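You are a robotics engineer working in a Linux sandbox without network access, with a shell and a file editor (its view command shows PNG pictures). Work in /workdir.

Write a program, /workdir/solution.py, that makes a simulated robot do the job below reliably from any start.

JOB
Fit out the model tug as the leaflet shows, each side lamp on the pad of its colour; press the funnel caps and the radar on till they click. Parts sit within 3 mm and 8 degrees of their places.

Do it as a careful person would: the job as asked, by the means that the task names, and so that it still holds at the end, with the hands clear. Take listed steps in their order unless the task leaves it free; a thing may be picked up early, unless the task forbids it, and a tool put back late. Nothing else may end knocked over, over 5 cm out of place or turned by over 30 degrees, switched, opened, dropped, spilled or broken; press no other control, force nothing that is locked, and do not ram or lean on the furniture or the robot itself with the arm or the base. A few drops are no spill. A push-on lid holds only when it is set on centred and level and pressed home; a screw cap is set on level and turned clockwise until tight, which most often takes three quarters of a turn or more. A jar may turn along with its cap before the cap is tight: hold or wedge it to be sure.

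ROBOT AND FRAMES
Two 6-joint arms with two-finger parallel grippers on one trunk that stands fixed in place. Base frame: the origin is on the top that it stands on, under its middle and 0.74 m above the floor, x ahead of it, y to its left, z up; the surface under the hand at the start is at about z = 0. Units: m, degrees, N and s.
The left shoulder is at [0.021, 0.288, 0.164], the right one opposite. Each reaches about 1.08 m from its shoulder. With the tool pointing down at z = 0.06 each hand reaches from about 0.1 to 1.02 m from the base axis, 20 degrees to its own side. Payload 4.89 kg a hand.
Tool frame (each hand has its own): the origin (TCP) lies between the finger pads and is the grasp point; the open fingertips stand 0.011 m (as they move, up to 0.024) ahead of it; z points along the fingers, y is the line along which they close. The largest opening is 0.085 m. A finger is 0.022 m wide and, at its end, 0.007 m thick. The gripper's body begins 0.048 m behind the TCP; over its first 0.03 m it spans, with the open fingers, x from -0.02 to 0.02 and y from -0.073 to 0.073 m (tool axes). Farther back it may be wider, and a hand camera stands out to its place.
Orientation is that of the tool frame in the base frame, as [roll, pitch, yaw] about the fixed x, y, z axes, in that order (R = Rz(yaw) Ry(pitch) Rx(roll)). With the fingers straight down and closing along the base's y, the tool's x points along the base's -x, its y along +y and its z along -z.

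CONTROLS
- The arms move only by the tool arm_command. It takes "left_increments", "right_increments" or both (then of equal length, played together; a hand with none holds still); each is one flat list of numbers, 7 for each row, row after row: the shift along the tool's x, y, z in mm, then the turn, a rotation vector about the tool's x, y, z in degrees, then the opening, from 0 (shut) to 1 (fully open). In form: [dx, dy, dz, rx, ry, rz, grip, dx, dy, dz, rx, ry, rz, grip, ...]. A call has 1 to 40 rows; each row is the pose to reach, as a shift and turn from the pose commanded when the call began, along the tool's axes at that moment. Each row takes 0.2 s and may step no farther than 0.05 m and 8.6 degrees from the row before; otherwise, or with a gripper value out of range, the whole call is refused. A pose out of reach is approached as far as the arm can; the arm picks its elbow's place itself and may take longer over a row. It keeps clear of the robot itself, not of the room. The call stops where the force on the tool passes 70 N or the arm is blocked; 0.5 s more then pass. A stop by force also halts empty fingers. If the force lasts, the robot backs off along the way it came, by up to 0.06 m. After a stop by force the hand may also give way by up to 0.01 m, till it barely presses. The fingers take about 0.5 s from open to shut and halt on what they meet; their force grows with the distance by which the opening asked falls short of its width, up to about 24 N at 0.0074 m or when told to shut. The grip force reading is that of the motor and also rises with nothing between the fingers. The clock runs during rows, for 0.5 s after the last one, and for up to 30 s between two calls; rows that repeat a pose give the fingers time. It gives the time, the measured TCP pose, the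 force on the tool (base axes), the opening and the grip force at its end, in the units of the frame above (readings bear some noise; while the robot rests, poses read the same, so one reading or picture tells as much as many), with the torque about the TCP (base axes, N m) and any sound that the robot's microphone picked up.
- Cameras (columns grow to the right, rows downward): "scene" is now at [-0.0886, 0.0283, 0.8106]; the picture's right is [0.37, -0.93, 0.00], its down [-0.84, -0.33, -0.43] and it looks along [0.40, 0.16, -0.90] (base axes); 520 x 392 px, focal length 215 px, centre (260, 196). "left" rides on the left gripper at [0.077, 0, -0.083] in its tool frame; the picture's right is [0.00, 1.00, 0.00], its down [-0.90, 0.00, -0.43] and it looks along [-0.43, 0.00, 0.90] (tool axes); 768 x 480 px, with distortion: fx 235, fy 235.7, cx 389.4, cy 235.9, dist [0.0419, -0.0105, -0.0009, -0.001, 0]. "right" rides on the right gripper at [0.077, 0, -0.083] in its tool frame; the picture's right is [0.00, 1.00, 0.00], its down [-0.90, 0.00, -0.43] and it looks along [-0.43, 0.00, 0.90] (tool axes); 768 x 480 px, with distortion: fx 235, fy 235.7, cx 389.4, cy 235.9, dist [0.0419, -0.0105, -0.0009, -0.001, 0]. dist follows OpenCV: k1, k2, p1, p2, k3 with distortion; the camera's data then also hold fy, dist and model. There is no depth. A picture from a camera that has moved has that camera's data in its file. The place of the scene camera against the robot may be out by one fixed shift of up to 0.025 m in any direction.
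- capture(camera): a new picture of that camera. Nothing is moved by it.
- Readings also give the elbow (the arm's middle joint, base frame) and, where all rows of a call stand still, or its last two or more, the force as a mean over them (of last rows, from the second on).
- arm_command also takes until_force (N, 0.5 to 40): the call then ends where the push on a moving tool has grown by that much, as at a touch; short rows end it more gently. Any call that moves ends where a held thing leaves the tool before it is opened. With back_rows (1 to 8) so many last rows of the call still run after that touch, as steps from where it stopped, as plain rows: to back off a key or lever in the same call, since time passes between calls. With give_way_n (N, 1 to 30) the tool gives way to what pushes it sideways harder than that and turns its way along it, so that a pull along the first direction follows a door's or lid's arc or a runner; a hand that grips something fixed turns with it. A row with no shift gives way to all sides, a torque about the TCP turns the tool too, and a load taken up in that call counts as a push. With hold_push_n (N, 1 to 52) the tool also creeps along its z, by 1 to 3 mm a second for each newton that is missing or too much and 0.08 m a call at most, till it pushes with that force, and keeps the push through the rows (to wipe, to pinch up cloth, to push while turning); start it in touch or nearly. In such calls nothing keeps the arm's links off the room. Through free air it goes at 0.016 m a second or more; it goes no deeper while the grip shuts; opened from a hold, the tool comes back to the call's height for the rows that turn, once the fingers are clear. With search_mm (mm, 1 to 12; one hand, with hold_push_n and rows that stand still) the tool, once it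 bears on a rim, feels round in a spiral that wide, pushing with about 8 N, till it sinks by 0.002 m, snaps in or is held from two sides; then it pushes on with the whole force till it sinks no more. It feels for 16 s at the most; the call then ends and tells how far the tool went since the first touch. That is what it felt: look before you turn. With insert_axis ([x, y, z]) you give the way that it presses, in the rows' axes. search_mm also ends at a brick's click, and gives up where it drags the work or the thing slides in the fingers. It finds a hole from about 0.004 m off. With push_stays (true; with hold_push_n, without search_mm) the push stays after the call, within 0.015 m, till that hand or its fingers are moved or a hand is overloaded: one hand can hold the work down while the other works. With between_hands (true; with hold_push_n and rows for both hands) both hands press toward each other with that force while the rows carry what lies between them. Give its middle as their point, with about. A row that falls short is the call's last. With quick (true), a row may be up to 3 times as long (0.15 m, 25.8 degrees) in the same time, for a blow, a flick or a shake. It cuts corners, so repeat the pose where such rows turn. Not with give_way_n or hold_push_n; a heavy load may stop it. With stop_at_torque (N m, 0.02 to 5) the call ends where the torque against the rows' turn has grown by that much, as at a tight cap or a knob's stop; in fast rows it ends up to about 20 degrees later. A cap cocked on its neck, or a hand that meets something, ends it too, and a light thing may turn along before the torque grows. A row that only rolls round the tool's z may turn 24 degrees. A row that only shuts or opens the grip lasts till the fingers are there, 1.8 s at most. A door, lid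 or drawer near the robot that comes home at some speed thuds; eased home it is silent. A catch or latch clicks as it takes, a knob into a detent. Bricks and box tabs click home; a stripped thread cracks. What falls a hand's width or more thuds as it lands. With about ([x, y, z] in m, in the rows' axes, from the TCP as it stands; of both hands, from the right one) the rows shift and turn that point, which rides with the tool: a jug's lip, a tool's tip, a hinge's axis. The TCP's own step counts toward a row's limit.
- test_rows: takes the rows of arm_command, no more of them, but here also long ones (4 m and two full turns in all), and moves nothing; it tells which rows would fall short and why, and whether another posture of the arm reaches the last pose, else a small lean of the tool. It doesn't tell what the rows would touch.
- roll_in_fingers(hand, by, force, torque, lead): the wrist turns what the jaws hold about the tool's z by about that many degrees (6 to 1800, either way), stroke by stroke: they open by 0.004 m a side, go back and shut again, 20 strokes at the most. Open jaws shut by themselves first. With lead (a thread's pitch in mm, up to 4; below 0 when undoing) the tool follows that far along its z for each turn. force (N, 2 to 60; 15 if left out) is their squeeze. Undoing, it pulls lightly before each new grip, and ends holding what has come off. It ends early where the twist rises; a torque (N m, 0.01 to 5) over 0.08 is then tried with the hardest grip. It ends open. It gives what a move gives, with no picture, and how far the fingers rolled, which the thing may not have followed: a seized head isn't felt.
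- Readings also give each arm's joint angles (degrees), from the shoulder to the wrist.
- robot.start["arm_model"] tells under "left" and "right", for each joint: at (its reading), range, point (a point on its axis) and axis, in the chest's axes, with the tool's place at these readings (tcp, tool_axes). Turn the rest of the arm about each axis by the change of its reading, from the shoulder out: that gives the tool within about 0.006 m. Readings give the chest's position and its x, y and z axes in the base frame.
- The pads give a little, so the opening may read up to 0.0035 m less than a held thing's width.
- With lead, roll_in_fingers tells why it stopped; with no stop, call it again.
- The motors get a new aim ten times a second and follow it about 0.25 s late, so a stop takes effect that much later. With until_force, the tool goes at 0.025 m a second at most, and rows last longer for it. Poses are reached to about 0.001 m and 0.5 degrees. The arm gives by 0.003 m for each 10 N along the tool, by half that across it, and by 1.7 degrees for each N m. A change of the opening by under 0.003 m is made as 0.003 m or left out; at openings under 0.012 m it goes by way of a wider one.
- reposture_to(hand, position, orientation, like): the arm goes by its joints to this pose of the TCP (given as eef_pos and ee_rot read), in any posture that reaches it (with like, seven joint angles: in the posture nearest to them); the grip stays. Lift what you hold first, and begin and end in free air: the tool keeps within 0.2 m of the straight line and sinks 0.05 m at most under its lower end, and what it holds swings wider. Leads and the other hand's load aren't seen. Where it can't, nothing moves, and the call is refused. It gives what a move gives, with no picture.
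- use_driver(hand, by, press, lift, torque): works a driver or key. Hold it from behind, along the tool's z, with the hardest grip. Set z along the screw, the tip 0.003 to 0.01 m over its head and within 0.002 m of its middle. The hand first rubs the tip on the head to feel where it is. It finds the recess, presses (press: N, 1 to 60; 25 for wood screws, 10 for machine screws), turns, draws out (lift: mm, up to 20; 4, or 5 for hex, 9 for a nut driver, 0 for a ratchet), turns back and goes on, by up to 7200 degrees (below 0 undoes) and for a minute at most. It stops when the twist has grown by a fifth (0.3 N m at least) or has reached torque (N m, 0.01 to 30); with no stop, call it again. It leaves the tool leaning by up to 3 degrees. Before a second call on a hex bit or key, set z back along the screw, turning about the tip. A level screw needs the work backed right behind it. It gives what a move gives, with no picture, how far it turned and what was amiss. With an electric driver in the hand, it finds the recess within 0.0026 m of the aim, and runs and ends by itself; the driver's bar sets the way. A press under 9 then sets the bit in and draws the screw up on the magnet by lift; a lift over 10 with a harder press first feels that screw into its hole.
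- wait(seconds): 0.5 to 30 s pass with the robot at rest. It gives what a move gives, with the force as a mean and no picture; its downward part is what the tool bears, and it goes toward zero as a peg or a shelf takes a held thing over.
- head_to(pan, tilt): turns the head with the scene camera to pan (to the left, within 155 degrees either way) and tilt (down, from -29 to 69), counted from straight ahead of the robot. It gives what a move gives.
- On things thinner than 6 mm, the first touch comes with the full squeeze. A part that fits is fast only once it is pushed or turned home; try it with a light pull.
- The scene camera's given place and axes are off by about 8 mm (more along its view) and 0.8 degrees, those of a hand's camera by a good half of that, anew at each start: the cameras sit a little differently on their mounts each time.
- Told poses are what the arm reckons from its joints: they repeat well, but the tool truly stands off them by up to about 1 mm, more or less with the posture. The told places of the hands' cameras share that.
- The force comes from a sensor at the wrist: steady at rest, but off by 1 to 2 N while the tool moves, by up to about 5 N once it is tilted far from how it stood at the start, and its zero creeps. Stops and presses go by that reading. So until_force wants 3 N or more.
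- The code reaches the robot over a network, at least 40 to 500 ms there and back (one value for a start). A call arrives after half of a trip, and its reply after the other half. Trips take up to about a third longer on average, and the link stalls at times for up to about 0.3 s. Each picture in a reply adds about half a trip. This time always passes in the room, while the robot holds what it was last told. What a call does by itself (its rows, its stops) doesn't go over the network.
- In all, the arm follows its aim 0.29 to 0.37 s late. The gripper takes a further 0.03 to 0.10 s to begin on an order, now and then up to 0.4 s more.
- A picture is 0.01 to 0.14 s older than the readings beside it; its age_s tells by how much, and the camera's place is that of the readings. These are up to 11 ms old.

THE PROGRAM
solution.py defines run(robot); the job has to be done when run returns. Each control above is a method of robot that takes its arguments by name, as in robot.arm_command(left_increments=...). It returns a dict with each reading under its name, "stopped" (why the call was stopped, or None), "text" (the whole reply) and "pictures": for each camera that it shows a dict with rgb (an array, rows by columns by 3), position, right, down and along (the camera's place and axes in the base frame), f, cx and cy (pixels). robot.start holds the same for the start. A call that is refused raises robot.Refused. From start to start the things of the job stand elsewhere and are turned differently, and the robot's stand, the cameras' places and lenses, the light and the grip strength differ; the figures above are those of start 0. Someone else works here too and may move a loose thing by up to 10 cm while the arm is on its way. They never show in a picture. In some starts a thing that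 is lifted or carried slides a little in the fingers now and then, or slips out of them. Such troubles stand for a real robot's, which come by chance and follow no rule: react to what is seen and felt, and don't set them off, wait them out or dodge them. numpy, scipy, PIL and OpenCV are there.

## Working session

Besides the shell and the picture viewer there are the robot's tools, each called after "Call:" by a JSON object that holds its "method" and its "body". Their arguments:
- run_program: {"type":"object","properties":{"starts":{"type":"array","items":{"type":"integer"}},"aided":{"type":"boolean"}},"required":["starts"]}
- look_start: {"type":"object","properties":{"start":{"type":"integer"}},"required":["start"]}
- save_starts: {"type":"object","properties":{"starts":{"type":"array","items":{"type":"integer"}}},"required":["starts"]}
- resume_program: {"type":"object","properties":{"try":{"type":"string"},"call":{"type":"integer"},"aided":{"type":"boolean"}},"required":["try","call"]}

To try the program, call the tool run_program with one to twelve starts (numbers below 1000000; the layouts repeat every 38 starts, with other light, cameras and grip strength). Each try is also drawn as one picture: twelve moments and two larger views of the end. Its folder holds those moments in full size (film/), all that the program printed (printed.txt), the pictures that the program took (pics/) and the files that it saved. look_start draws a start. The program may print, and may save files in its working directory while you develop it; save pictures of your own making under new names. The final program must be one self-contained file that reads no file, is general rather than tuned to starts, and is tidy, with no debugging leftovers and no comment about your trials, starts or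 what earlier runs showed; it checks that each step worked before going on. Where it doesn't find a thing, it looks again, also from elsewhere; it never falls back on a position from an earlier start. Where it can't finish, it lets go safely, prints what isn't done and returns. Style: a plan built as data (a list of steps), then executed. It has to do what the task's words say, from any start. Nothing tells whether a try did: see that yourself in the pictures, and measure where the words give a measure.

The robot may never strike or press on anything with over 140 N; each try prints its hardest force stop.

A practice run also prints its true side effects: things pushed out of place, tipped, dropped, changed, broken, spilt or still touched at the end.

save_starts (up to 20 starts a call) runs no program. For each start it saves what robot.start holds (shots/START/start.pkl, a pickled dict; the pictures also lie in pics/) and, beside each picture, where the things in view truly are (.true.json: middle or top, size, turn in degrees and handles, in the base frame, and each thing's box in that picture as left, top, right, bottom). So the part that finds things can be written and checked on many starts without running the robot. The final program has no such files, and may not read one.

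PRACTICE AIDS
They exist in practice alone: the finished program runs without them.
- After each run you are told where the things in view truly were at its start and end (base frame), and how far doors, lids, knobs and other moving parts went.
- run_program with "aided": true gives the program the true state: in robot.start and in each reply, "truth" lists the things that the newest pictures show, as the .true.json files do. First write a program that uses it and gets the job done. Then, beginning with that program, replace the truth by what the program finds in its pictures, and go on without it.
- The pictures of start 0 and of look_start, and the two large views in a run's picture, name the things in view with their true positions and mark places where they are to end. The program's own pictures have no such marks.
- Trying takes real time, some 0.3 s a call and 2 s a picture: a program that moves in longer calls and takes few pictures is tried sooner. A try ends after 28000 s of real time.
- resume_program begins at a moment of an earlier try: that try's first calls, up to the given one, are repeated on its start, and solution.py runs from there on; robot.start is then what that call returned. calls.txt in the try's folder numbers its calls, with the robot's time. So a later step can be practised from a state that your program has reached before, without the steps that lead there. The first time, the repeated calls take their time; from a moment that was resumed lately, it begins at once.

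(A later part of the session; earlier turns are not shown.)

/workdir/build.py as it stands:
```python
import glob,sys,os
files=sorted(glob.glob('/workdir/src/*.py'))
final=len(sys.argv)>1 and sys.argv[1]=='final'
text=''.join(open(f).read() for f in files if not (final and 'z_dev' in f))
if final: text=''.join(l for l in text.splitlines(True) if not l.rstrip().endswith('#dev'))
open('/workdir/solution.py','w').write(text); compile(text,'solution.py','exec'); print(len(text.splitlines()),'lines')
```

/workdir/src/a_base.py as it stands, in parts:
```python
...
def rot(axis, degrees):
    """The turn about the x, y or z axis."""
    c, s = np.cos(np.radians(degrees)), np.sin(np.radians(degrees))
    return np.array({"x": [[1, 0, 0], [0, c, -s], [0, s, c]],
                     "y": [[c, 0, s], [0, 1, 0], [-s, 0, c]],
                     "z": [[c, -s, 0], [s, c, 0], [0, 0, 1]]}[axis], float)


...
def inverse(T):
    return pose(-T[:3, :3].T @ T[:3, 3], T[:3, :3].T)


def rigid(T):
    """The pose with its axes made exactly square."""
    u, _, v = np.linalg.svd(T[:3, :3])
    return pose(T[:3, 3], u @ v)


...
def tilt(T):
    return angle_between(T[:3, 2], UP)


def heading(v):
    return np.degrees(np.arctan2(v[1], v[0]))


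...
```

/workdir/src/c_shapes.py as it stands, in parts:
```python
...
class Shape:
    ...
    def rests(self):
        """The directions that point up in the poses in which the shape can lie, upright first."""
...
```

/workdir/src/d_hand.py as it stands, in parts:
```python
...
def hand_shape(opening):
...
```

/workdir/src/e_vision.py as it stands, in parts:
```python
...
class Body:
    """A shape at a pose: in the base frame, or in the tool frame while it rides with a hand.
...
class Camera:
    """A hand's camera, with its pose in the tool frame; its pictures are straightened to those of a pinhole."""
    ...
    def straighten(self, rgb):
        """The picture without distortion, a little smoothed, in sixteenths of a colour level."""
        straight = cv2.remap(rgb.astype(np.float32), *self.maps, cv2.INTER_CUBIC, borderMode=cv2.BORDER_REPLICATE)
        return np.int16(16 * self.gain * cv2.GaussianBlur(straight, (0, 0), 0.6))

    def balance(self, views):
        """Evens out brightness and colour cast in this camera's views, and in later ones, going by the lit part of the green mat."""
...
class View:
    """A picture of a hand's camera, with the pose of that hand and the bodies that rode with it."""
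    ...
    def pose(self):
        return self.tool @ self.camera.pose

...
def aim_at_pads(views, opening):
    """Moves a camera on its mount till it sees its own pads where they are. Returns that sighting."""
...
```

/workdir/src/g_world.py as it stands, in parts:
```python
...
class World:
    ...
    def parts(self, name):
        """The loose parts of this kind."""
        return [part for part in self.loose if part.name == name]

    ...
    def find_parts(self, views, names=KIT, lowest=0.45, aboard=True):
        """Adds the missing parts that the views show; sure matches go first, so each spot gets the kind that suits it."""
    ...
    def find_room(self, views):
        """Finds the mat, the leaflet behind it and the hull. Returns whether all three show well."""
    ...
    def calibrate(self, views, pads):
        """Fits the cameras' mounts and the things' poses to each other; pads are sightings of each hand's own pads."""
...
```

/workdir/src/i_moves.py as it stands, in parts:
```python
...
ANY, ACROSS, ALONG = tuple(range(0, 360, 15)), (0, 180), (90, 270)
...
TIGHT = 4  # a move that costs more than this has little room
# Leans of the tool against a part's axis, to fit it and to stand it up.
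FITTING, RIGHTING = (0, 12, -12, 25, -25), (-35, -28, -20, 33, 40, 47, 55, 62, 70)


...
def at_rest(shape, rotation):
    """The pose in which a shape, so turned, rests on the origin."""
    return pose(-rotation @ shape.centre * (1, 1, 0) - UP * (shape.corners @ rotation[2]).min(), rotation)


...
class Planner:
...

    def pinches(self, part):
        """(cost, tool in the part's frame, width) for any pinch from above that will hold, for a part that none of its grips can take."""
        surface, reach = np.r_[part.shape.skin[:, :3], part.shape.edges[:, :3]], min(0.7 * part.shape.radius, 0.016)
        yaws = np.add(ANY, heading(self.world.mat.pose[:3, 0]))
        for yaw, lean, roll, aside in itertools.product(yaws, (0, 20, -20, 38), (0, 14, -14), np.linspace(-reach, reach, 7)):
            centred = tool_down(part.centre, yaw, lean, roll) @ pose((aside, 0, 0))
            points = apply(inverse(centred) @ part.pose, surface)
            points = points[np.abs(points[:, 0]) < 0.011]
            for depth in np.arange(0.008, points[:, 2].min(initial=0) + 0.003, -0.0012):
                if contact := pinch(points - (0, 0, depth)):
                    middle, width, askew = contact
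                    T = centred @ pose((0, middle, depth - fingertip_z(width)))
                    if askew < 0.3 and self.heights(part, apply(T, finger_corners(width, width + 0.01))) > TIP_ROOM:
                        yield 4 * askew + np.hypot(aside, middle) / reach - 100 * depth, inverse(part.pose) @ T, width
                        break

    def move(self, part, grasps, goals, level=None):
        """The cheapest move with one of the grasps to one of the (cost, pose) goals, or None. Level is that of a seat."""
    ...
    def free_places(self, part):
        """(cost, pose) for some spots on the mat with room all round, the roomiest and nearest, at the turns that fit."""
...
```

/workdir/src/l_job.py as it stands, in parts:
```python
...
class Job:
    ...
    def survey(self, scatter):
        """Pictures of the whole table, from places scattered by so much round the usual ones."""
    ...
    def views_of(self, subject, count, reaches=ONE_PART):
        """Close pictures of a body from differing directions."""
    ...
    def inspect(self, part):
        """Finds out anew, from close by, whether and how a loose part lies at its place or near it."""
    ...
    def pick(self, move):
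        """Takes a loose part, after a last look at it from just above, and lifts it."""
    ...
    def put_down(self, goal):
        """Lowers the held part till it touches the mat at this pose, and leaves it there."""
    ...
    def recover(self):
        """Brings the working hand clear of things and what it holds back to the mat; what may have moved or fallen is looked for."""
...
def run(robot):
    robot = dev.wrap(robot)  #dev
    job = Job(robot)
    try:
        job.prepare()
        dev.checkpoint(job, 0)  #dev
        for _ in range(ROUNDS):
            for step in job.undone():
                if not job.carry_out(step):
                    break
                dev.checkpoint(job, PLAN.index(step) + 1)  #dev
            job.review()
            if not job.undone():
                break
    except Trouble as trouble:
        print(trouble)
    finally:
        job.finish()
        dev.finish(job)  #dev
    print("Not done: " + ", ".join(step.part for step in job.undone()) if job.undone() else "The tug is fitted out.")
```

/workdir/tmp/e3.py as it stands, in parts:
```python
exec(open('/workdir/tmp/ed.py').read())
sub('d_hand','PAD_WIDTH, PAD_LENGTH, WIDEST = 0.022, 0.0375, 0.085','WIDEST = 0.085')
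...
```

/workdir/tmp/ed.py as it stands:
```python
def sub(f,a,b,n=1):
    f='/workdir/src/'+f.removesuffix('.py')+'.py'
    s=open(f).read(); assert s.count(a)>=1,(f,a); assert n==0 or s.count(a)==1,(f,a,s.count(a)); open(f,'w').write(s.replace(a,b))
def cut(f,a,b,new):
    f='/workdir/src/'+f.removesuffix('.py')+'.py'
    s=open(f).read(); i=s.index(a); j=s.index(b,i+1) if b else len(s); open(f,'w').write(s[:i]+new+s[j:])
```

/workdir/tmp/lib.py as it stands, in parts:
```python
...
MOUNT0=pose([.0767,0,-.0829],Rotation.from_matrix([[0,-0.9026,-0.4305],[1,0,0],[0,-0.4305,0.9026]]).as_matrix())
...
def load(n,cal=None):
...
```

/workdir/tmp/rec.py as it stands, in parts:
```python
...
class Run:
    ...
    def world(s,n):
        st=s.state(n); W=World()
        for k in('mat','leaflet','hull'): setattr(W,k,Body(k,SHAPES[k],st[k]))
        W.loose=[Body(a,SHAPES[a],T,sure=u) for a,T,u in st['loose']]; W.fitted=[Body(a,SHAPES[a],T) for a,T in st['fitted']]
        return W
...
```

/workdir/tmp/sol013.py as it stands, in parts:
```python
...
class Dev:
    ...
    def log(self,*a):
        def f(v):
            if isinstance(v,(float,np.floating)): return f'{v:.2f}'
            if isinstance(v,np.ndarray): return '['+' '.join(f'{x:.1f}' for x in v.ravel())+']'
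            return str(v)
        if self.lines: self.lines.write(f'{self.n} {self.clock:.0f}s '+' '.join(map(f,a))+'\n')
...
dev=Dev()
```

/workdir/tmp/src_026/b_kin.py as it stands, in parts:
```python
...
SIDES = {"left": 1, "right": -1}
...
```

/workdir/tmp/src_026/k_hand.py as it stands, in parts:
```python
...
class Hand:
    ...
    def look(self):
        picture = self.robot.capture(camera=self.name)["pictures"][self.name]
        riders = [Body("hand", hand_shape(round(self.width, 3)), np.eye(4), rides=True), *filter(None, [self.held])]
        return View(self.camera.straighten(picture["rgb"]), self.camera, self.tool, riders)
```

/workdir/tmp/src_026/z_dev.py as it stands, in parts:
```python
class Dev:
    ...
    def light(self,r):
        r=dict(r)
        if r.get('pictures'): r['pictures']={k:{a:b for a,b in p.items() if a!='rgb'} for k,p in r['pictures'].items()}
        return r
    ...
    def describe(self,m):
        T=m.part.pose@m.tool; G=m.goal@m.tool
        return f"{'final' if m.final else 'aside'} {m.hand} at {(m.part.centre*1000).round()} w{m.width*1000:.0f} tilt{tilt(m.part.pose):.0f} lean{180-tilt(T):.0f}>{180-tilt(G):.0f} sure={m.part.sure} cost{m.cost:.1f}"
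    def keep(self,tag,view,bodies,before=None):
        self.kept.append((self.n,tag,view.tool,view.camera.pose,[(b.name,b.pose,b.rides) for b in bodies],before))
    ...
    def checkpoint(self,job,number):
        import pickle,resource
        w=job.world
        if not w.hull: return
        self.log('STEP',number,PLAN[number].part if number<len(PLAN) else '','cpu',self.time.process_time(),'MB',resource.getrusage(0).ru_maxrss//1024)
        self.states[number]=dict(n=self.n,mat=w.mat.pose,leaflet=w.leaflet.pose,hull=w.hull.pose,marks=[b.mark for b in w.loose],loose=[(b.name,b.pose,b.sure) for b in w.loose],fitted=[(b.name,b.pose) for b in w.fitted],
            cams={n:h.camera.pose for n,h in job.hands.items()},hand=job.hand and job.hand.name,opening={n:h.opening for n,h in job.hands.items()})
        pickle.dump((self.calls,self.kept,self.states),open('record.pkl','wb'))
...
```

View /workdir/tmp/o.png

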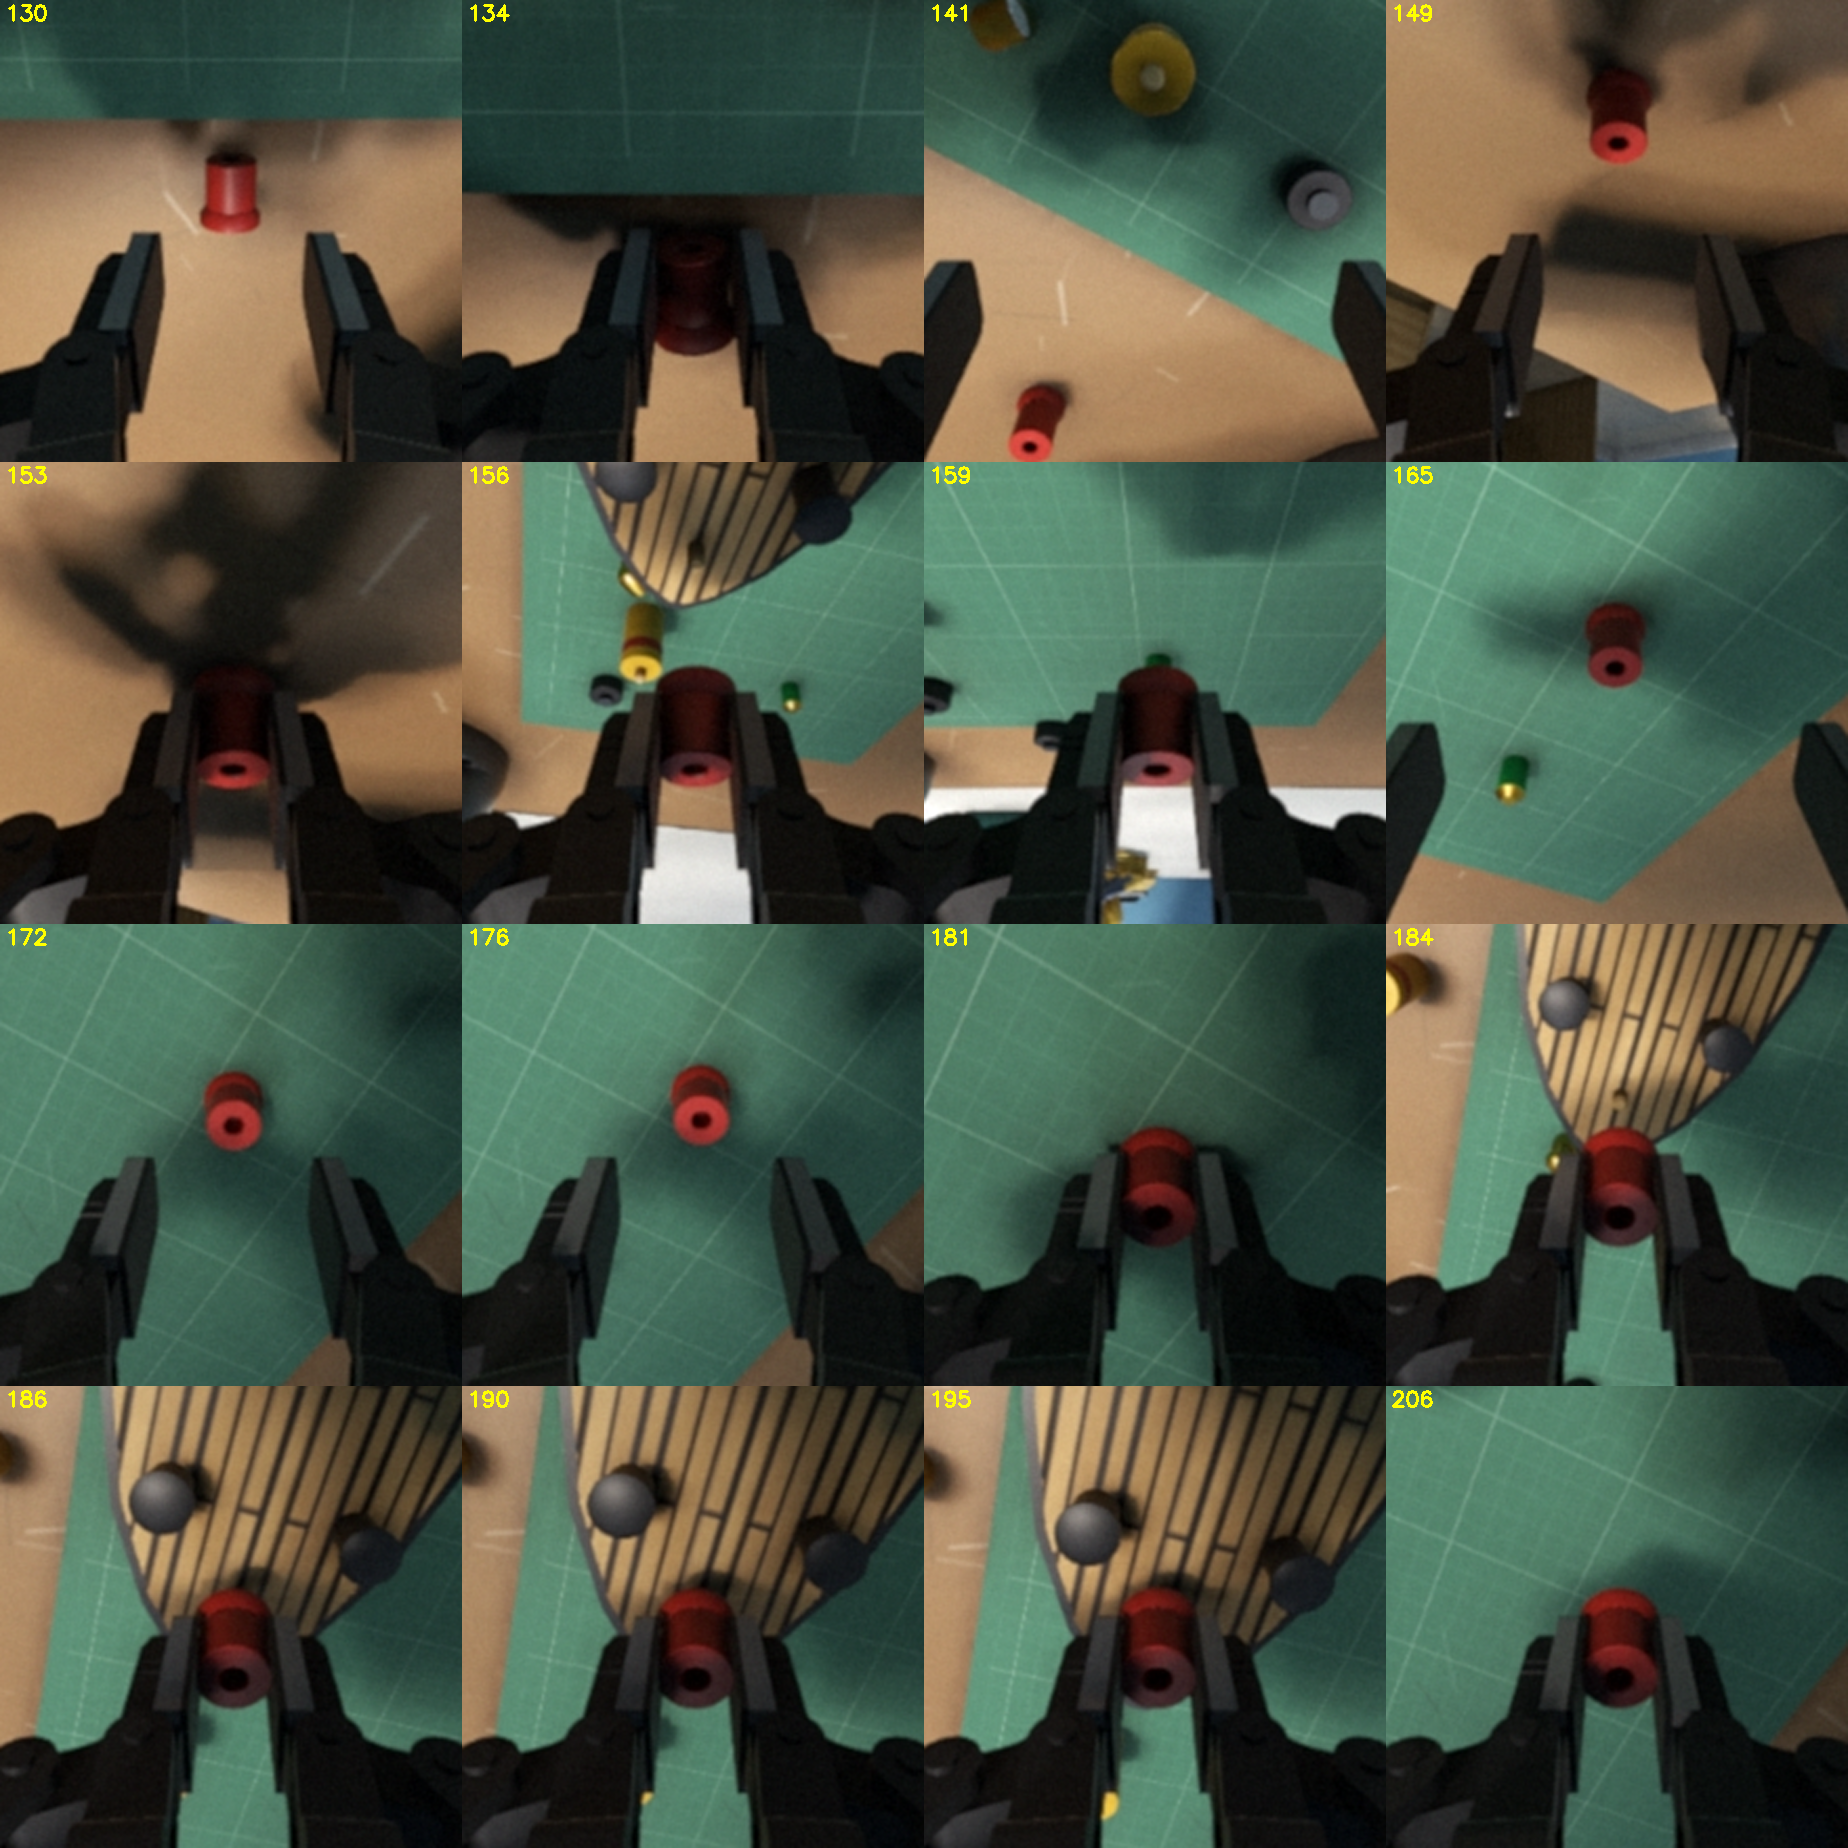

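```bash
cd /workdir; cp solution.py tmp/solution_028.py; cp -r src tmp/src_028; cat src/z_dev.py; cat tmp/lib.py; ls tmp/*.py | head -100; cat runs/028_start313/pics/$(ls runs/028_start313/pics | grep json | sed -n 60p)
```

```text
class Dev:
    """Recorder for practice runs."""
    def __init__(self): self.calls=[]; self.kept=[]; self.quiet=False; self.clock=0; self.truth=None; self.lines=None; self.states={}; self.replay=None; self.n=0
    def wrap(self, robot):
        import time
        dev=self; self.lines=open('log.txt' if not self.replay else '/workdir/tmp/replay.txt','w',buffering=1); self.time=time
        class R:
            start=robot.start; Refused=robot.Refused
            def __getattr__(s,name):
                def call(**kw):
                    dev.n+=1
                    try: r=getattr(robot,name)(**kw)
                    except robot.Refused as e:
                        dev.calls.append((name,kw,str(e))); raise
                    dev.clock=r.get('clock',dev.clock); dev.truth=r.get('truth') or dev.truth
                    dev.calls.append((name,kw,dev.light(r)))
                    if r.get('stopped') and 'asked' not in r['stopped'] or 'heard' in r['text'] or 'out of reach' in r['text'] or 'leant' in r['text']: dev.log('REPLY',r['stopped'],[l for l in r['text'].split('\n') if not l.startswith(('left_','right_','chest','head ','clock','left joints','right joints'))])
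                    return r
                return call
        self.truth=robot.start.get('truth'); self.calls.append(('start',{},self.light(robot.start)))
        return R()
    def light(self,r):
        r=dict(r)
        if r.get('pictures'): r['pictures']={k:{a:b for a,b in p.items() if a!='rgb'} for k,p in r['pictures'].items()}
        return r
    def log(self,*a):
        def f(v):
            if isinstance(v,(float,np.floating)): return f'{v:.2f}'
            if isinstance(v,np.ndarray): return '['+' '.join(f'{x:.1f}' for x in v.ravel())+']'
            return str(v)
        if self.lines: self.lines.write(f'{self.n} {self.clock:.0f}s '+' '.join(map(f,a))+'\n')
    def change(self,A,B):
        D=inverse(A)@B; return np.r_[D[:3,3]*1000,np.degrees(rotvec(D[:3,:3]))]
    def describe(self,m):
        T=m.part.pose@m.tool; G=m.goal@m.tool
        return f"{'final' if m.final else 'aside'} {m.hand} at {(m.part.centre*1000).round()} w{m.width*1000:.0f} tilt{tilt(m.part.pose):.0f} lean{180-tilt(T):.0f}>{180-tilt(G):.0f} sure={m.part.sure} cost{m.cost:.1f}"
    def keep(self,tag,view,bodies,before=None):
        self.kept.append((self.n,tag,view.tool,view.camera.pose,[(b.name,b.pose,b.rides) for b in bodies],before))
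    def surveyed(self,job):
        w=job.world; self.log('survey',self.time.process_time(),'missing',w.missing(),'hull',w.hull.centre*1000,heading(w.hull.pose[:3,0]),tilt(w.hull.pose),' '.join(f'{b.name}:{b.mark:.2f}' for b in w.loose if b.mark<.8))
    def text(self): return [l for l in self.calls[-1][2]['text'].split('\n') if not l.startswith(('left_','right_','chest','head ','clock','left joints','right joints'))]
    def seated(self,job,place,offset): pass
    def checkpoint(self,job,number):
        import pickle,resource
        w=job.world
        if not w.hull: return
        self.log('STEP',number,PLAN[number].part if number<len(PLAN) else '','cpu',self.time.process_time(),'MB',resource.getrusage(0).ru_maxrss//1024)
        self.states[number]=dict(n=self.n,mat=w.mat.pose,leaflet=w.leaflet.pose,hull=w.hull.pose,marks=[b.mark for b in w.loose],loose=[(b.name,b.pose,b.sure) for b in w.loose],fitted=[(b.name,b.pose) for b in w.fitted],
            cams={n:h.camera.pose for n,h in job.hands.items()},hand=job.hand and job.hand.name,opening={n:h.opening for n,h in job.hands.items()})
        pickle.dump((self.calls,self.kept,self.states),open('record.pkl','wb'))
    def finish(self,job): self.checkpoint(job,99)


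dev=Dev()
import glob,pickle,time,sys,os
SRC=['a_base','b_kin','c_paints','c_shapes','d_hand','d_parts','e_vision']+sorted(os.path.basename(f)[:-3] for f in glob.glob('/workdir/src/[f-z]_*.py'))
for _f in SRC: exec(compile(open(f'/workdir/src/{_f}.py').read(),f'/workdir/src/{_f}.py','exec'))
np.set_printoptions(precision=2,suppress=True,linewidth=200)
STARTS=[39,42,44,45,48,51,53,55,60,61,64,66,68,69,70,75]
MOUNT0=pose([.0767,0,-.0829],Rotation.from_matrix([[0,-0.9026,-0.4305],[1,0,0],[0,-0.4305,0.9026]]).as_matrix())
def mount_err(c):
    d=inverse(MOUNT0)@c.pose; return np.r_[d[:3,3]*1000,np.degrees(rotvec(d[:3,:3]))]
def draw(view,bodies,others=(),scale=3,box=None,reach=None,gamma=.75):
    O=[(b,view.outline(b,list(bodies)+list(others))) for b in bodies]
    if box is None:
        uv=np.vstack([view.camera.project(apply(view.seen(b),b.shape.corners)) for b in bodies]); c=(uv.min(0)+uv.max(0))/2; r=(uv.max(0)-uv.min(0)).max()/2+5
        box=(c[0]-r,c[1]-r,c[0]+r,c[1]+r)
    if scale>30: scale=scale/(box[2]-box[0])
    size=(round((box[2]-box[0])*scale),round((box[3]-box[1])*scale))
    im=cv2.warpAffine((255*(view.rgb/255.)**gamma).astype('u1'),np.array([[scale,0,-box[0]*scale],[0,scale,-box[1]*scale]],float),size,flags=cv2.INTER_CUBIC)
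    for b,o in O:
        for p in (o[1]-box[:2])*scale: cv2.circle(im,tuple(int(v) for v in (p*16).round()),10,(255,0,255),-1,cv2.LINE_AA,4)
        if reach:
            m=view.find_edges(b,list(bodies)+list(others),reach)
            for p,w in zip((m[1]-box[:2])*scale,m[3]):
                if w>.2: cv2.circle(im,tuple(int(v) for v in (p*16).round()),8,(0,255,255),-1,cv2.LINE_AA,4)
    return im
def sheet(ims,cols,fn):
    h=max(i.shape[0] for i in ims); w=max(i.shape[1] for i in ims)
    S=np.zeros((h*-(-len(ims)//cols),w*cols,3),'u1')
    for k,i in enumerate(ims): S[k//cols*h:k//cols*h+i.shape[0],k%cols*w:k%cols*w+i.shape[1]]=i
    cv2.imwrite(fn,S[...,::-1])
View.rgb=property(lambda v:np.clip(v.image/16,0,255).astype('u1'))
def load(n,cal=None):
    A=pickle.load(open(f'/workdir/data/s{n}.pkl','rb')); V={}; M={}
    for h in ('left','right'):
        cam=Camera([p for p in A if p['hand']==h][0],np.eye(4)); cam.pose=cal[n,h] if cal else MOUNT0.copy()
        V[h]=[]
        for p in A:
            if p['hand']==h:
                v=View(cam.straighten(p['rgb']),cam,pose(p['tcp'],p['R']),[Body('hand',hand_shape(round(p['width'],3)),np.eye(4),True)]); v.tag=p['tag']; v.told=np.array(p['position']); v.width=p['width']; v.side=h; V[h].append(v)
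    return V,M,pickle.load(open(f'/workdir/data/t{n}.pkl','rb'))
def ortho(v,T,xs,ys,z,res=.25):
    X,Y=np.meshgrid(np.arange(*xs,res),np.arange(ys[1],ys[0],-res)); P=np.stack([X,Y,X*0+z],-1)*MM
    uv=v.camera.project(apply(inverse(v.pose)@T,P)).astype('f4')
    return cv2.remap(v.rgb,uv,None,cv2.INTER_CUBIC)
NAMES={'tug hull':'hull','wheelhouse roof':'roof','towing winch':'winch','red side lamp':'red lamp','green side lamp':'green lamp','tug project board':'mat'}
def short(n): return NAMES.get(n,'leaflet' if 'leaflet' in n else n)
def all_truth(n):
    import json
    TT=pickle.load(open(f'/workdir/data/t{n}.pkl','rb')) if os.path.exists(f'/workdir/data/t{n}.pkl') else []
    for c in('left','right','scene'):
        for t in json.load(open(f'/workdir/shots/{n%38}/pics/000_{c}.true.json'))['things']:
            if not any(u['name']==t['name'] and np.linalg.norm(np.subtract(u['centre'],t['centre']))<.004 for u in TT): TT.append(t)
    return [dict(t,name=short(t['name'])) for t in TT]
def wire(v,bodies,gamma=.7):
    im=(255*(np.clip(v.rgb,0,255)/255.)**gamma).astype('u1')
    for b in bodies:
        for so in b.shape.solids:
            P=apply(v.seen(b),so.corners)
            if P[:,2].min()>.01: cv2.polylines(im,[cv2.convexHull((v.camera.project(P)*8).astype('i4'))],True,(255,0,255),1,cv2.LINE_AA,3)
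    return im
tmp/b.py
tmp/b2.py
tmp/ba.py
tmp/c.py
tmp/calls.py
tmp/cast.py
tmp/collect.py
tmp/crops.py
tmp/dbg1.py
tmp/dbg2.py
tmp/det.py
tmp/det2.py
tmp/det3.py
tmp/e.py
tmp/e1.py
tmp/e2.py
tmp/e3.py
tmp/ed.py
tmp/em.py
tmp/fh.py
tmp/g.py
tmp/h.py
tmp/ht2.py
tmp/htrack.py
tmp/htsum.py
tmp/leaf.py
tmp/lib.py
tmp/limits.py
tmp/limits2.py
tmp/measure.py
tmp/pads.py
tmp/paint2.py
tmp/paint3.py
tmp/paints2.py
tmp/plan1.py
tmp/plan2.py
tmp/pres.py
tmp/probe.py
tmp/q1.py
tmp/q2.py
tmp/q3.py
tmp/rec.py
tmp/rests.py
tmp/room.py
tmp/slip.py
tmp/slips.py
tmp/sol013.py
tmp/solution_028.py
tmp/surv.py
tmp/sw.py
tmp/t.py
tmp/t2.py
tmp/t3.py
tmp/t4.py
tmp/t5.py
tmp/t6.py
tmp/t7.py
tmp/t8.py
tmp/truth.py
tmp/unused.py
tmp/w254.py
tmp/winch.py
tmp/xlib.py
{"position": [0.2875, -0.0829, 0.1764], "right": [0.858, 0.5138, 0.001], "down": [0.4652, -0.7776, 0.423], "along": [0.2182, -0.3625, -0.9061], "f": 235.0, "cx": 389.4, "cy": 235.9, "fy": 235.7, "dist": [0.0419, -0.0105, -0.0009, -0.001, 0], "model": "radial", "age_s": 0.039}
```

```bash
cd /workdir; grep -h "slipped out" -A12 runs/0[12]*/log.txt | awk '/TROUBLE.*slipped/{f=1} f&&/ inspect /{print; f=0}' | cut -c1-120 | awk '{print $4,$5,$NF}' | tr '\n' ';'; echo; grep -E "move .* tilt1[3-8][0-9]" runs/0[12]*/log.txt | cut -c1-170 | head -30
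```

```text
wheelhouse 0.46 0.58;bollard 1.24 0.31;funnel cap cap;radar 0.50 0.88;winch 0.66 4.04;funnel  funnel;deckhouse 1.33 0.07;winch 0.54 15.30;deckhouse 1.31 0.18;radar  radar;bollard  bollard;funnel 0.27 74.48;winch 0.60 30.49;roof 1.10 0.37;roof 1.06 10.59;radar  radar;searchlight 0.85 90.62;searchlight  searchlight;radar  radar;radar 1.20 0.49;winch 0.25 117.89;bollard 0.94 84.51;deckhouse 1.18 0.26;wheelhouse  wheelhouse;wheelhouse 0.16 159.77;funnel 1.10 90.43;roof 1.15 0.52;capstan  capstan;radar  radar;radar  radar;deckhouse 1.22 0.09;roof 1.18 0.23;wheelhouse 1.10 0.26;
runs/027_start291/log.txt:218 461s move deckhouse aside left at [219. 442.  16.] w61 tilt174 lean40>61 sure=True cost3.6
runs/027_start297/log.txt:238 500s move deckhouse aside right at [244. 311.  17.] w65 tilt180 lean24>67 sure=False cost4.6
```

```bash
cd /workdir; export OMP_NUM_THREADS=1; cat > tmp/frun.py <<'E'
exec(open('/workdir/tmp/lib.py').read())
from PIL import Image
import json
class FRun:
    """A run of the final build: views rebuilt from the saved pictures."""
    def __init__(s,name):
        s.dir='/workdir/runs/'+name
        caps=[int(l.split()[0]) for l in open(s.dir+'/calls.txt') if 'capture' in l]
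        files=sorted((f for f in glob.glob(s.dir+'/pics/*.png') if '/000_' not in f),key=lambda f:int(os.path.basename(f).split('_')[0]))
        s.files=dict(zip(caps,files)); s.cams={}
        for h in SIDES:
            p=json.load(open(f'{s.dir}/pics/000_{h}.json')); p['rgb']=np.zeros((480,768,3)); s.cams[h]=Camera(p,np.eye(4)); s.cams[h].pose=MOUNT0.copy()
    def view(s,n,width=.085):
        f=s.files[n]; h=f[:-4].split('_')[-1]; p=json.load(open(f[:-3]+'json'))
        T=rigid(pose(p['position'],np.c_[p['right'],p['down'],p['along']]))@inverse(MOUNT0)
        v=View(s.cams[h].straighten(np.array(Image.open(f).convert('RGB'))),s.cams[h],T,[Body('hand',hand_shape(width),np.eye(4),True)]); v.n=n; v.side=h
        return v
    def prepare(s,last):
        ns=[n for n in s.files if n<=last]; ov=[]
        for n in ns[:2]: ov.append(s.view(n)); ov[-1].camera.balance(ov)
        W=World(); print(W.find_room(ov)); V=[s.view(n) for n in ns[2:]]
        for c in s.cams.values(): c.balance(ov+V)
        pads=[aim_at_pads([v for v in V if v.camera is c],.085) for c in s.cams.values()]
        for _ in range(2): W.find_room(ov+V[::2]); W.calibrate(V,pads)
        W.find_parts(V,aboard=False); W.calibrate(V,pads)
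        return W
E
sed -n 1,60p runs/028_start313/calls.txt | grep capture | tr '\n' ' '
```

```text
4 8.1 s capture 6 11.1 s capture 8 18.5 s capture 10 20.5 s capture 12 22.3 s capture 14 24.9 s capture 16 26.9 s capture 18 30.3 s capture 20 32.9 s capture 23 39.2 s capture 25 41.2 s capture 28 50.1 s capture 30 52.1 s capture 32 53.9 s capture 34 56.5 s capture 36 58.5 s capture 38 61.9 s capture 40 64.5 s capture 43 70.7 s capture 45 72.7 s capture 48 108.0 s capture 52 113.6 s capture 55 120.3 s capture 57 122.2 s capture 
```

```bash
cd /workdir; grep -n "STEP 7" -A32 runs/027_start291/log.txt | cut -c1-170; echo; grep -n "STEP 7" -A8 runs/027_start297/log.txt | cut -c1-170
```

```text
115:205 422s STEP 7 deckhouse cpu 111.57 MB 260
116-205 422s move deckhouse final right at [219. 443.  26.] w58 tilt7 lean20>25 sure=False cost1.2
117-218 461s inspect deckhouse 1.07 0.44 [0.6 -0.4 27.6 0.5 179.9 -0.5] 173.77
118-218 461s move deckhouse aside left at [219. 442.  16.] w61 tilt174 lean40>61 sure=True cost3.6
119-224 488s confirm 1.54 1.07 [-0.0 -0.0 0.0 -0.1 -0.0 -0.0]
120-226 493s at grasp [1.3 1.2 0.1 0.0 -0.1 -0.1] [-0.6 1.0 2.3]
121-227 495s width 58.10 61.03 [-0.6 0.9 2.0]
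122-228 495s settled 0.17 [0.8 -0.3 -0.1] [-0.4 0.8 0.0]
123-231 502s held 0.13 0.16 [-6.0 -0.3 -0.9 -0.5 5.2 -2.2]
124-235 516s move deckhouse aside right at [293. 323.  71.] w6 tilt90 lean43>47 sure=False cost6.8
125-241 531s inspect deckhouse 1.20 0.42 [-29.8 32.4 12.1 -56.6 164.4 -22.1] 89.97
126-241 531s move deckhouse aside left at [295. 369.  67.] w58 tilt90 lean55>35 sure=True cost1.9
127-244 538s confirm 1.01 1.20 [-0.1 -0.1 -0.1 0.0 0.0 0.1]
128-246 547s at grasp [0.0 -0.3 0.2 -0.0 0.2 0.0] [0.5 -4.1 5.2]
129-247 548s width 58.10 58.00 [0.7 -4.2 5.1]
130-248 548s settled 0.36 [0.0 0.1 0.6] [0.3 -0.1 -0.1]
131-252 559s held 0.34 0.13 [0.0 -0.0 -1.6 0.1 -0.3 -0.0]
132-256 568s move deckhouse final left at [273. 321.  27.] w58 tilt0 lean12>12 sure=True cost0.3
133-259 576s confirm 1.47 1.20 [-0.6 0.5 -0.4 -0.1 0.0 0.1]
134-261 580s at grasp [0.3 -0.2 -0.4 0.1 -0.1 0.1] [-0.7 1.0 1.7]
135-262 582s width 58.10 58.00 [-1.6 1.4 5.7]
136-263 582s settled 0.30 [-0.3 0.0 0.2] [0.1 -0.0 0.0]
137-267 592s held 0.45 0.37 [-0.0 0.0 -0.2 -0.1 -0.2 0.0]
138-267 592s hull 0.39 [-0.2 0.2 -0.2 0.0 -0.0 0.0]
139-269 594s held 0.46 0.44 [0.0 0.0 -0.1 0.0 0.0 0.0]
140-269 594s hull 0.29 [0.2 -0.0 -0.3 0.0 -0.1 -0.0]
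141-270 596s lined up [-0.0 0.5 11.9]
142-272 600s lowered [0.2 0.5 8.1]
143-274 601s held 0.45 0.40 [0.0 0.0 -0.1 0.1 0.0 0.0]
144-274 601s hull 0.30 [-0.2 0.2 -0.0 0.1 -0.0 -0.0]
145-275 603s lined up [-0.3 0.1 12.3]
146-276 607s lowered [0.2 0.0 0.1]
147-279 612s hull 0.37 [0.1 -0.0 0.4 0.1 0.2 0.1]

128:238 500s STEP 7 deckhouse cpu 155.42 MB 248
129-238 500s move deckhouse aside right at [244. 311.  17.] w65 tilt180 lean24>67 sure=False cost4.6
130-244 530s inspect deckhouse 1.04 0.35 [0.3 -0.1 27.8 179.9 -0.1 0.1] 0.02
131-244 530s move deckhouse final right at [244. 311.  26.] w58 tilt0 lean0>2 sure=True cost0.0
132-247 535s confirm 1.31 1.04 [0.0 -0.0 0.0 0.2 -0.0 0.0]
133-249 540s at grasp [0.6 -0.1 0.6 -0.2 0.2 0.1] [0.4 0.1 0.1]
134-250 542s width 58.10 58.00 [0.1 0.2 -0.7]
135-251 542s settled 0.37 [-0.1 0.0 0.1] [0.4 -0.1 -0.1]
136-255 550s held 0.37 0.37 [0.0 0.0 -0.0 0.1 0.1 -0.0]
```

```bash
cd /workdir; export OMP_NUM_THREADS=1; cat > tmp/q4.py <<'E'
exec(open('/workdir/tmp/frun.py').read())
F=FRun('028_start313'); W=F.prepare(45)
print([(b.name,(b.centre*1000).round(),round(b.mark,2)) for b in W.loose])
pickle.dump(dict(cams={h:(c.pose,c.gain) for h,c in F.cams.items()},mat=W.mat.pose,leaflet=W.leaflet.pose,hull=W.hull.pose,loose=[(b.name,b.pose) for b in W.loose]),open('/workdir/tmp/w313.pkl','wb'))
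E
time python3 tmp/q4.py
```

```text
True
[('funnel cap', array([ 202., -265.,   16.]), np.float64(1.18)), ('capstan', array([ 119., -228.,   10.]), np.float64(1.12)), ('green lamp', array([ 324., -236.,   18.]), np.float64(1.12)), ('bollard', array([311., -64.,  18.]), np.float64(1.08)), ('deckhouse', array([286., 303.,  26.]), np.float64(1.07)), ('bollard', array([300., 109.,  18.]), np.float64(1.07)), ('roof', array([388., 145.,  18.]), np.float64(1.06)), ('bollard', array([ 292., -250.,   18.]), np.float64(1.13)), ('bollard', array([ 294., -145.,   18.]), np.float64(1.12)), ('radar', array([398.,  74.,  16.]), np.float64(1.11)), ('funnel cap', array([ 254., -331.,   15.]), np.float64(1.07)), ('funnel', array([ 214., -191.,   32.]), np.float64(0.98)), ('red lamp', array([383., -63.,  18.]), np.float64(0.95)), ('funnel', array([108., -81.,  24.]), np.float64(0.93)), ('mast', array([438.,  -8.,  31.]), np.float64(0.91)), ('searchlight', array([ 201., -146.,   21.]), np.float64(0.86)), ('wheelhouse', array([276., 451.,  26.]), np.float64(0.86)), ('winch', array([373., 452.,  22.]), np.float64(0.84)), ('work boat', array([405., 260.,  17.]), np.float64(0.74))]
real	1m13.145s
user	1m9.180s
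sys	0m1.300s
```

```bash
cd /workdir; export OMP_NUM_THREADS=1; cat > tmp/e4.py <<'E'
exec(open('/workdir/tmp/ed.py').read())
sub('i_moves','''        for yaw, lean, roll, aside in itertools.product(yaws, (0, 20, -20, 38), (0, 14, -14), np.linspace(-reach, reach, 7)):
''','''        leans, rolls = (TIPPING, (0,)) if tipping else ((0, 20, -20, 38), (0, 14, -14))
        for yaw, lean, roll, aside in itertools.product(yaws, leans, rolls, np.linspace(-reach, reach, 7)):
''')
sub('i_moves','''    def pinches(self, part):
''','''    def pinches(self, part, tipping=False):
''')
sub('i_moves','''        yaws = np.add(ANY, heading(self.world.mat.pose[:3, 0]))
''','''        yaws = np.add(ANY, heading(part.pose[:3, 0] if tipping and abs(part.pose[2, 2]) > .7 else part.pose[:3, 2] if tipping else self.world.mat.pose[:3, 0]))
''')
sub('i_moves','''# Leans of the tool against a part's axis, to fit it and to stand it up.
FITTING, RIGHTING = (0, 12, -12, 25, -25), (-35, -28, -20, 33, 40, 47, 55, 62, 70)
''','''# Leans of the tool against a part's axis, to fit it, to stand it up, and to tip it off its head.
FITTING, RIGHTING, TIPPING = (0, 12, -12, 25, -25), (-35, -28, -20, 33, 40, 47, 55, 62, 70), (-35, -28, 40, 47, 55, 62)
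''')
sub('l_job','''        dev.checkpoint(job, 0)  #dev
''','''        dev.checkpoint(job, 0)  #dev
        if dev.upset(job): return  #dev
''')
sub('z_dev','''    def finish(self,job)''','''    FLIP=['capstan','bollard','funnel cap','radar','work boat','winch','roof','deckhouse','red lamp']
    def upset(self,job):
        w=job.world
        for name in self.FLIP:
            spot=None
            for k in range(5):
                try:
                    job.recover()
                    P=w.parts(name)
                    if not P: break
                    part=P[0] if spot is None else min(P,key=lambda b:np.linalg.norm(b.centre-spot))
                    spot=part.centre
                    if not part.sure:
                        job.inspect(part); part=min(w.parts(name),key=lambda b:np.linalg.norm(b.centre-spot))
                    if tilt(part.pose)>135: break
                    pl=Planner(w,job.hand.name,job.refused); last=tilt(part.pose)>45
                    Rs=[rot('x',180)] if last else [rot('y',-90)@rot('z',s) for s in (0,90,180,270) if (part.shape.rests@(rot('y',-90)@rot('z',s))[2]).max()>.94]
                    goals=[(c,T@at_rest(part.shape,R)) for c,T in pl.free_places(part) for R in Rs]
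                    m=pl.move(part,pl.pinches(part,True),goals)
                    self.log('flip',name,m and self.describe(m))
                    if not m: break
                    job.pick(m); job.put_down(m.goal); spot=w.loose[-1].centre
                    if last:
                        self.keep('flipped',job.hand.look(),[w.loose[-1]])
                        for v in job.views_of(w.loose[-1],4): pass
                        self.log('flipped',name,spot*1000); break
                except Trouble as t:
                    self.log('TROUBLE',t)
        job.survey(0.01)
        return bool(self.FLIP)
    def finish(self,job)''')
sub('z_dev','''        class R:
            start=robot.start;''','''        start=dict(robot.start)
        if len(start.get('pictures') or {})<2:
            start['pictures']={h:robot.capture(camera=h)['pictures'][h] for h in SIDES}; start.update({k:v for k,v in robot.wait(seconds=.5).items() if k!='pictures'})
        dev.start=start
        class R:
            start=dev.start;''')
sub('z_dev',"self.light(robot.start)","self.light(start)")
E
python3 tmp/e4.py; python3 build.py; cat > tmp/q5.py <<'E'
exec(open('/workdir/tmp/rec.py').read())
R=Run('027_start290/'); w=R.world(50)
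for name in dev.FLIP:
    part=w.parts(name)[0]; t=time.time(); pl=Planner(w,'left',[])
    Rs=[rot('y',-90)@rot('z',s) for s in (0,90,180,270) if (part.shape.rests@(rot('y',-90)@rot('z',s))[2]).max()>.94]
    m=pl.move(part,pl.pinches(part,True),[(c,T@at_rest(part.shape,R)) for c,T in pl.free_places(part) for R in Rs])
    print(name,len(Rs),m and dev.describe(m),round(time.time()-t,1))
    if m:
        old=part.pose; part.pose=m.goal; t=time.time(); pl=Planner(w,'left',[])
        m=pl.move(part,pl.pinches(part,True),[(c,T@at_rest(part.shape,rot('x',180))) for c,T in pl.free_places(part)])
        print('   ',m and dev.describe(m),round(time.time()-t,1),flush=True); part.pose=old
E
timeout 550 python3 tmp/q5.py
```

```text
2185 lines
capstan 4 aside right at [ 282. -279.   20.] w22 tilt0 lean55>35 sure=True cost1.6 67.8
    aside right at [ 335. -285.   19.] w18 tilt90 lean28>62 sure=True cost3.5 31.1
bollard 4 aside right at [442. -51.  18.] w16 tilt0 lean55>35 sure=True cost2.2 79.0
    None 14.6
funnel cap 4 aside left at [ 325. -430.   15.] w23 tilt1 lean35>54 sure=False cost1.8 77.7
    aside left at [ 355. -245.   19.] w23 tilt90 lean35>55 sure=False cost2.1 30.4
radar 2 aside left at [ 472. -137.   16.] w38 tilt90 lean28>28 sure=False cost0.5 1.5
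    None 9.4
work boat 2 aside left at [295. 174.  17.] w66 tilt0 lean28>62 sure=False cost3.4 13.8
    None 8.6
winch 4 aside left at [455. 353.  22.] w28 tilt19 lean28>44 sure=False cost0.3 1.9
    aside right at [334. 295.  29.] w28 tilt90 lean35>55 sure=False cost1.9 23.3
roof 4 aside left at [413.  94.  18.] w58 tilt0 lean35>55 sure=False cost1.2 20.0
    None 24.1
deckhouse 4 aside left at [192. 337.  25.] w61 tilt9 lean35>51 sure=False cost2.1 3.6
    aside right at [294. 295.  67.] w58 tilt90 lean35>55 sure=False cost2.6 7.3
red lamp 4 aside right at [ 495. -303.   10.] w13 tilt0 lean28>62 sure=True cost3.4 90.6
    aside right at [ 435. -345.   14.] w14 tilt90 lean47>45 sure=True cost2.7 17.7
```

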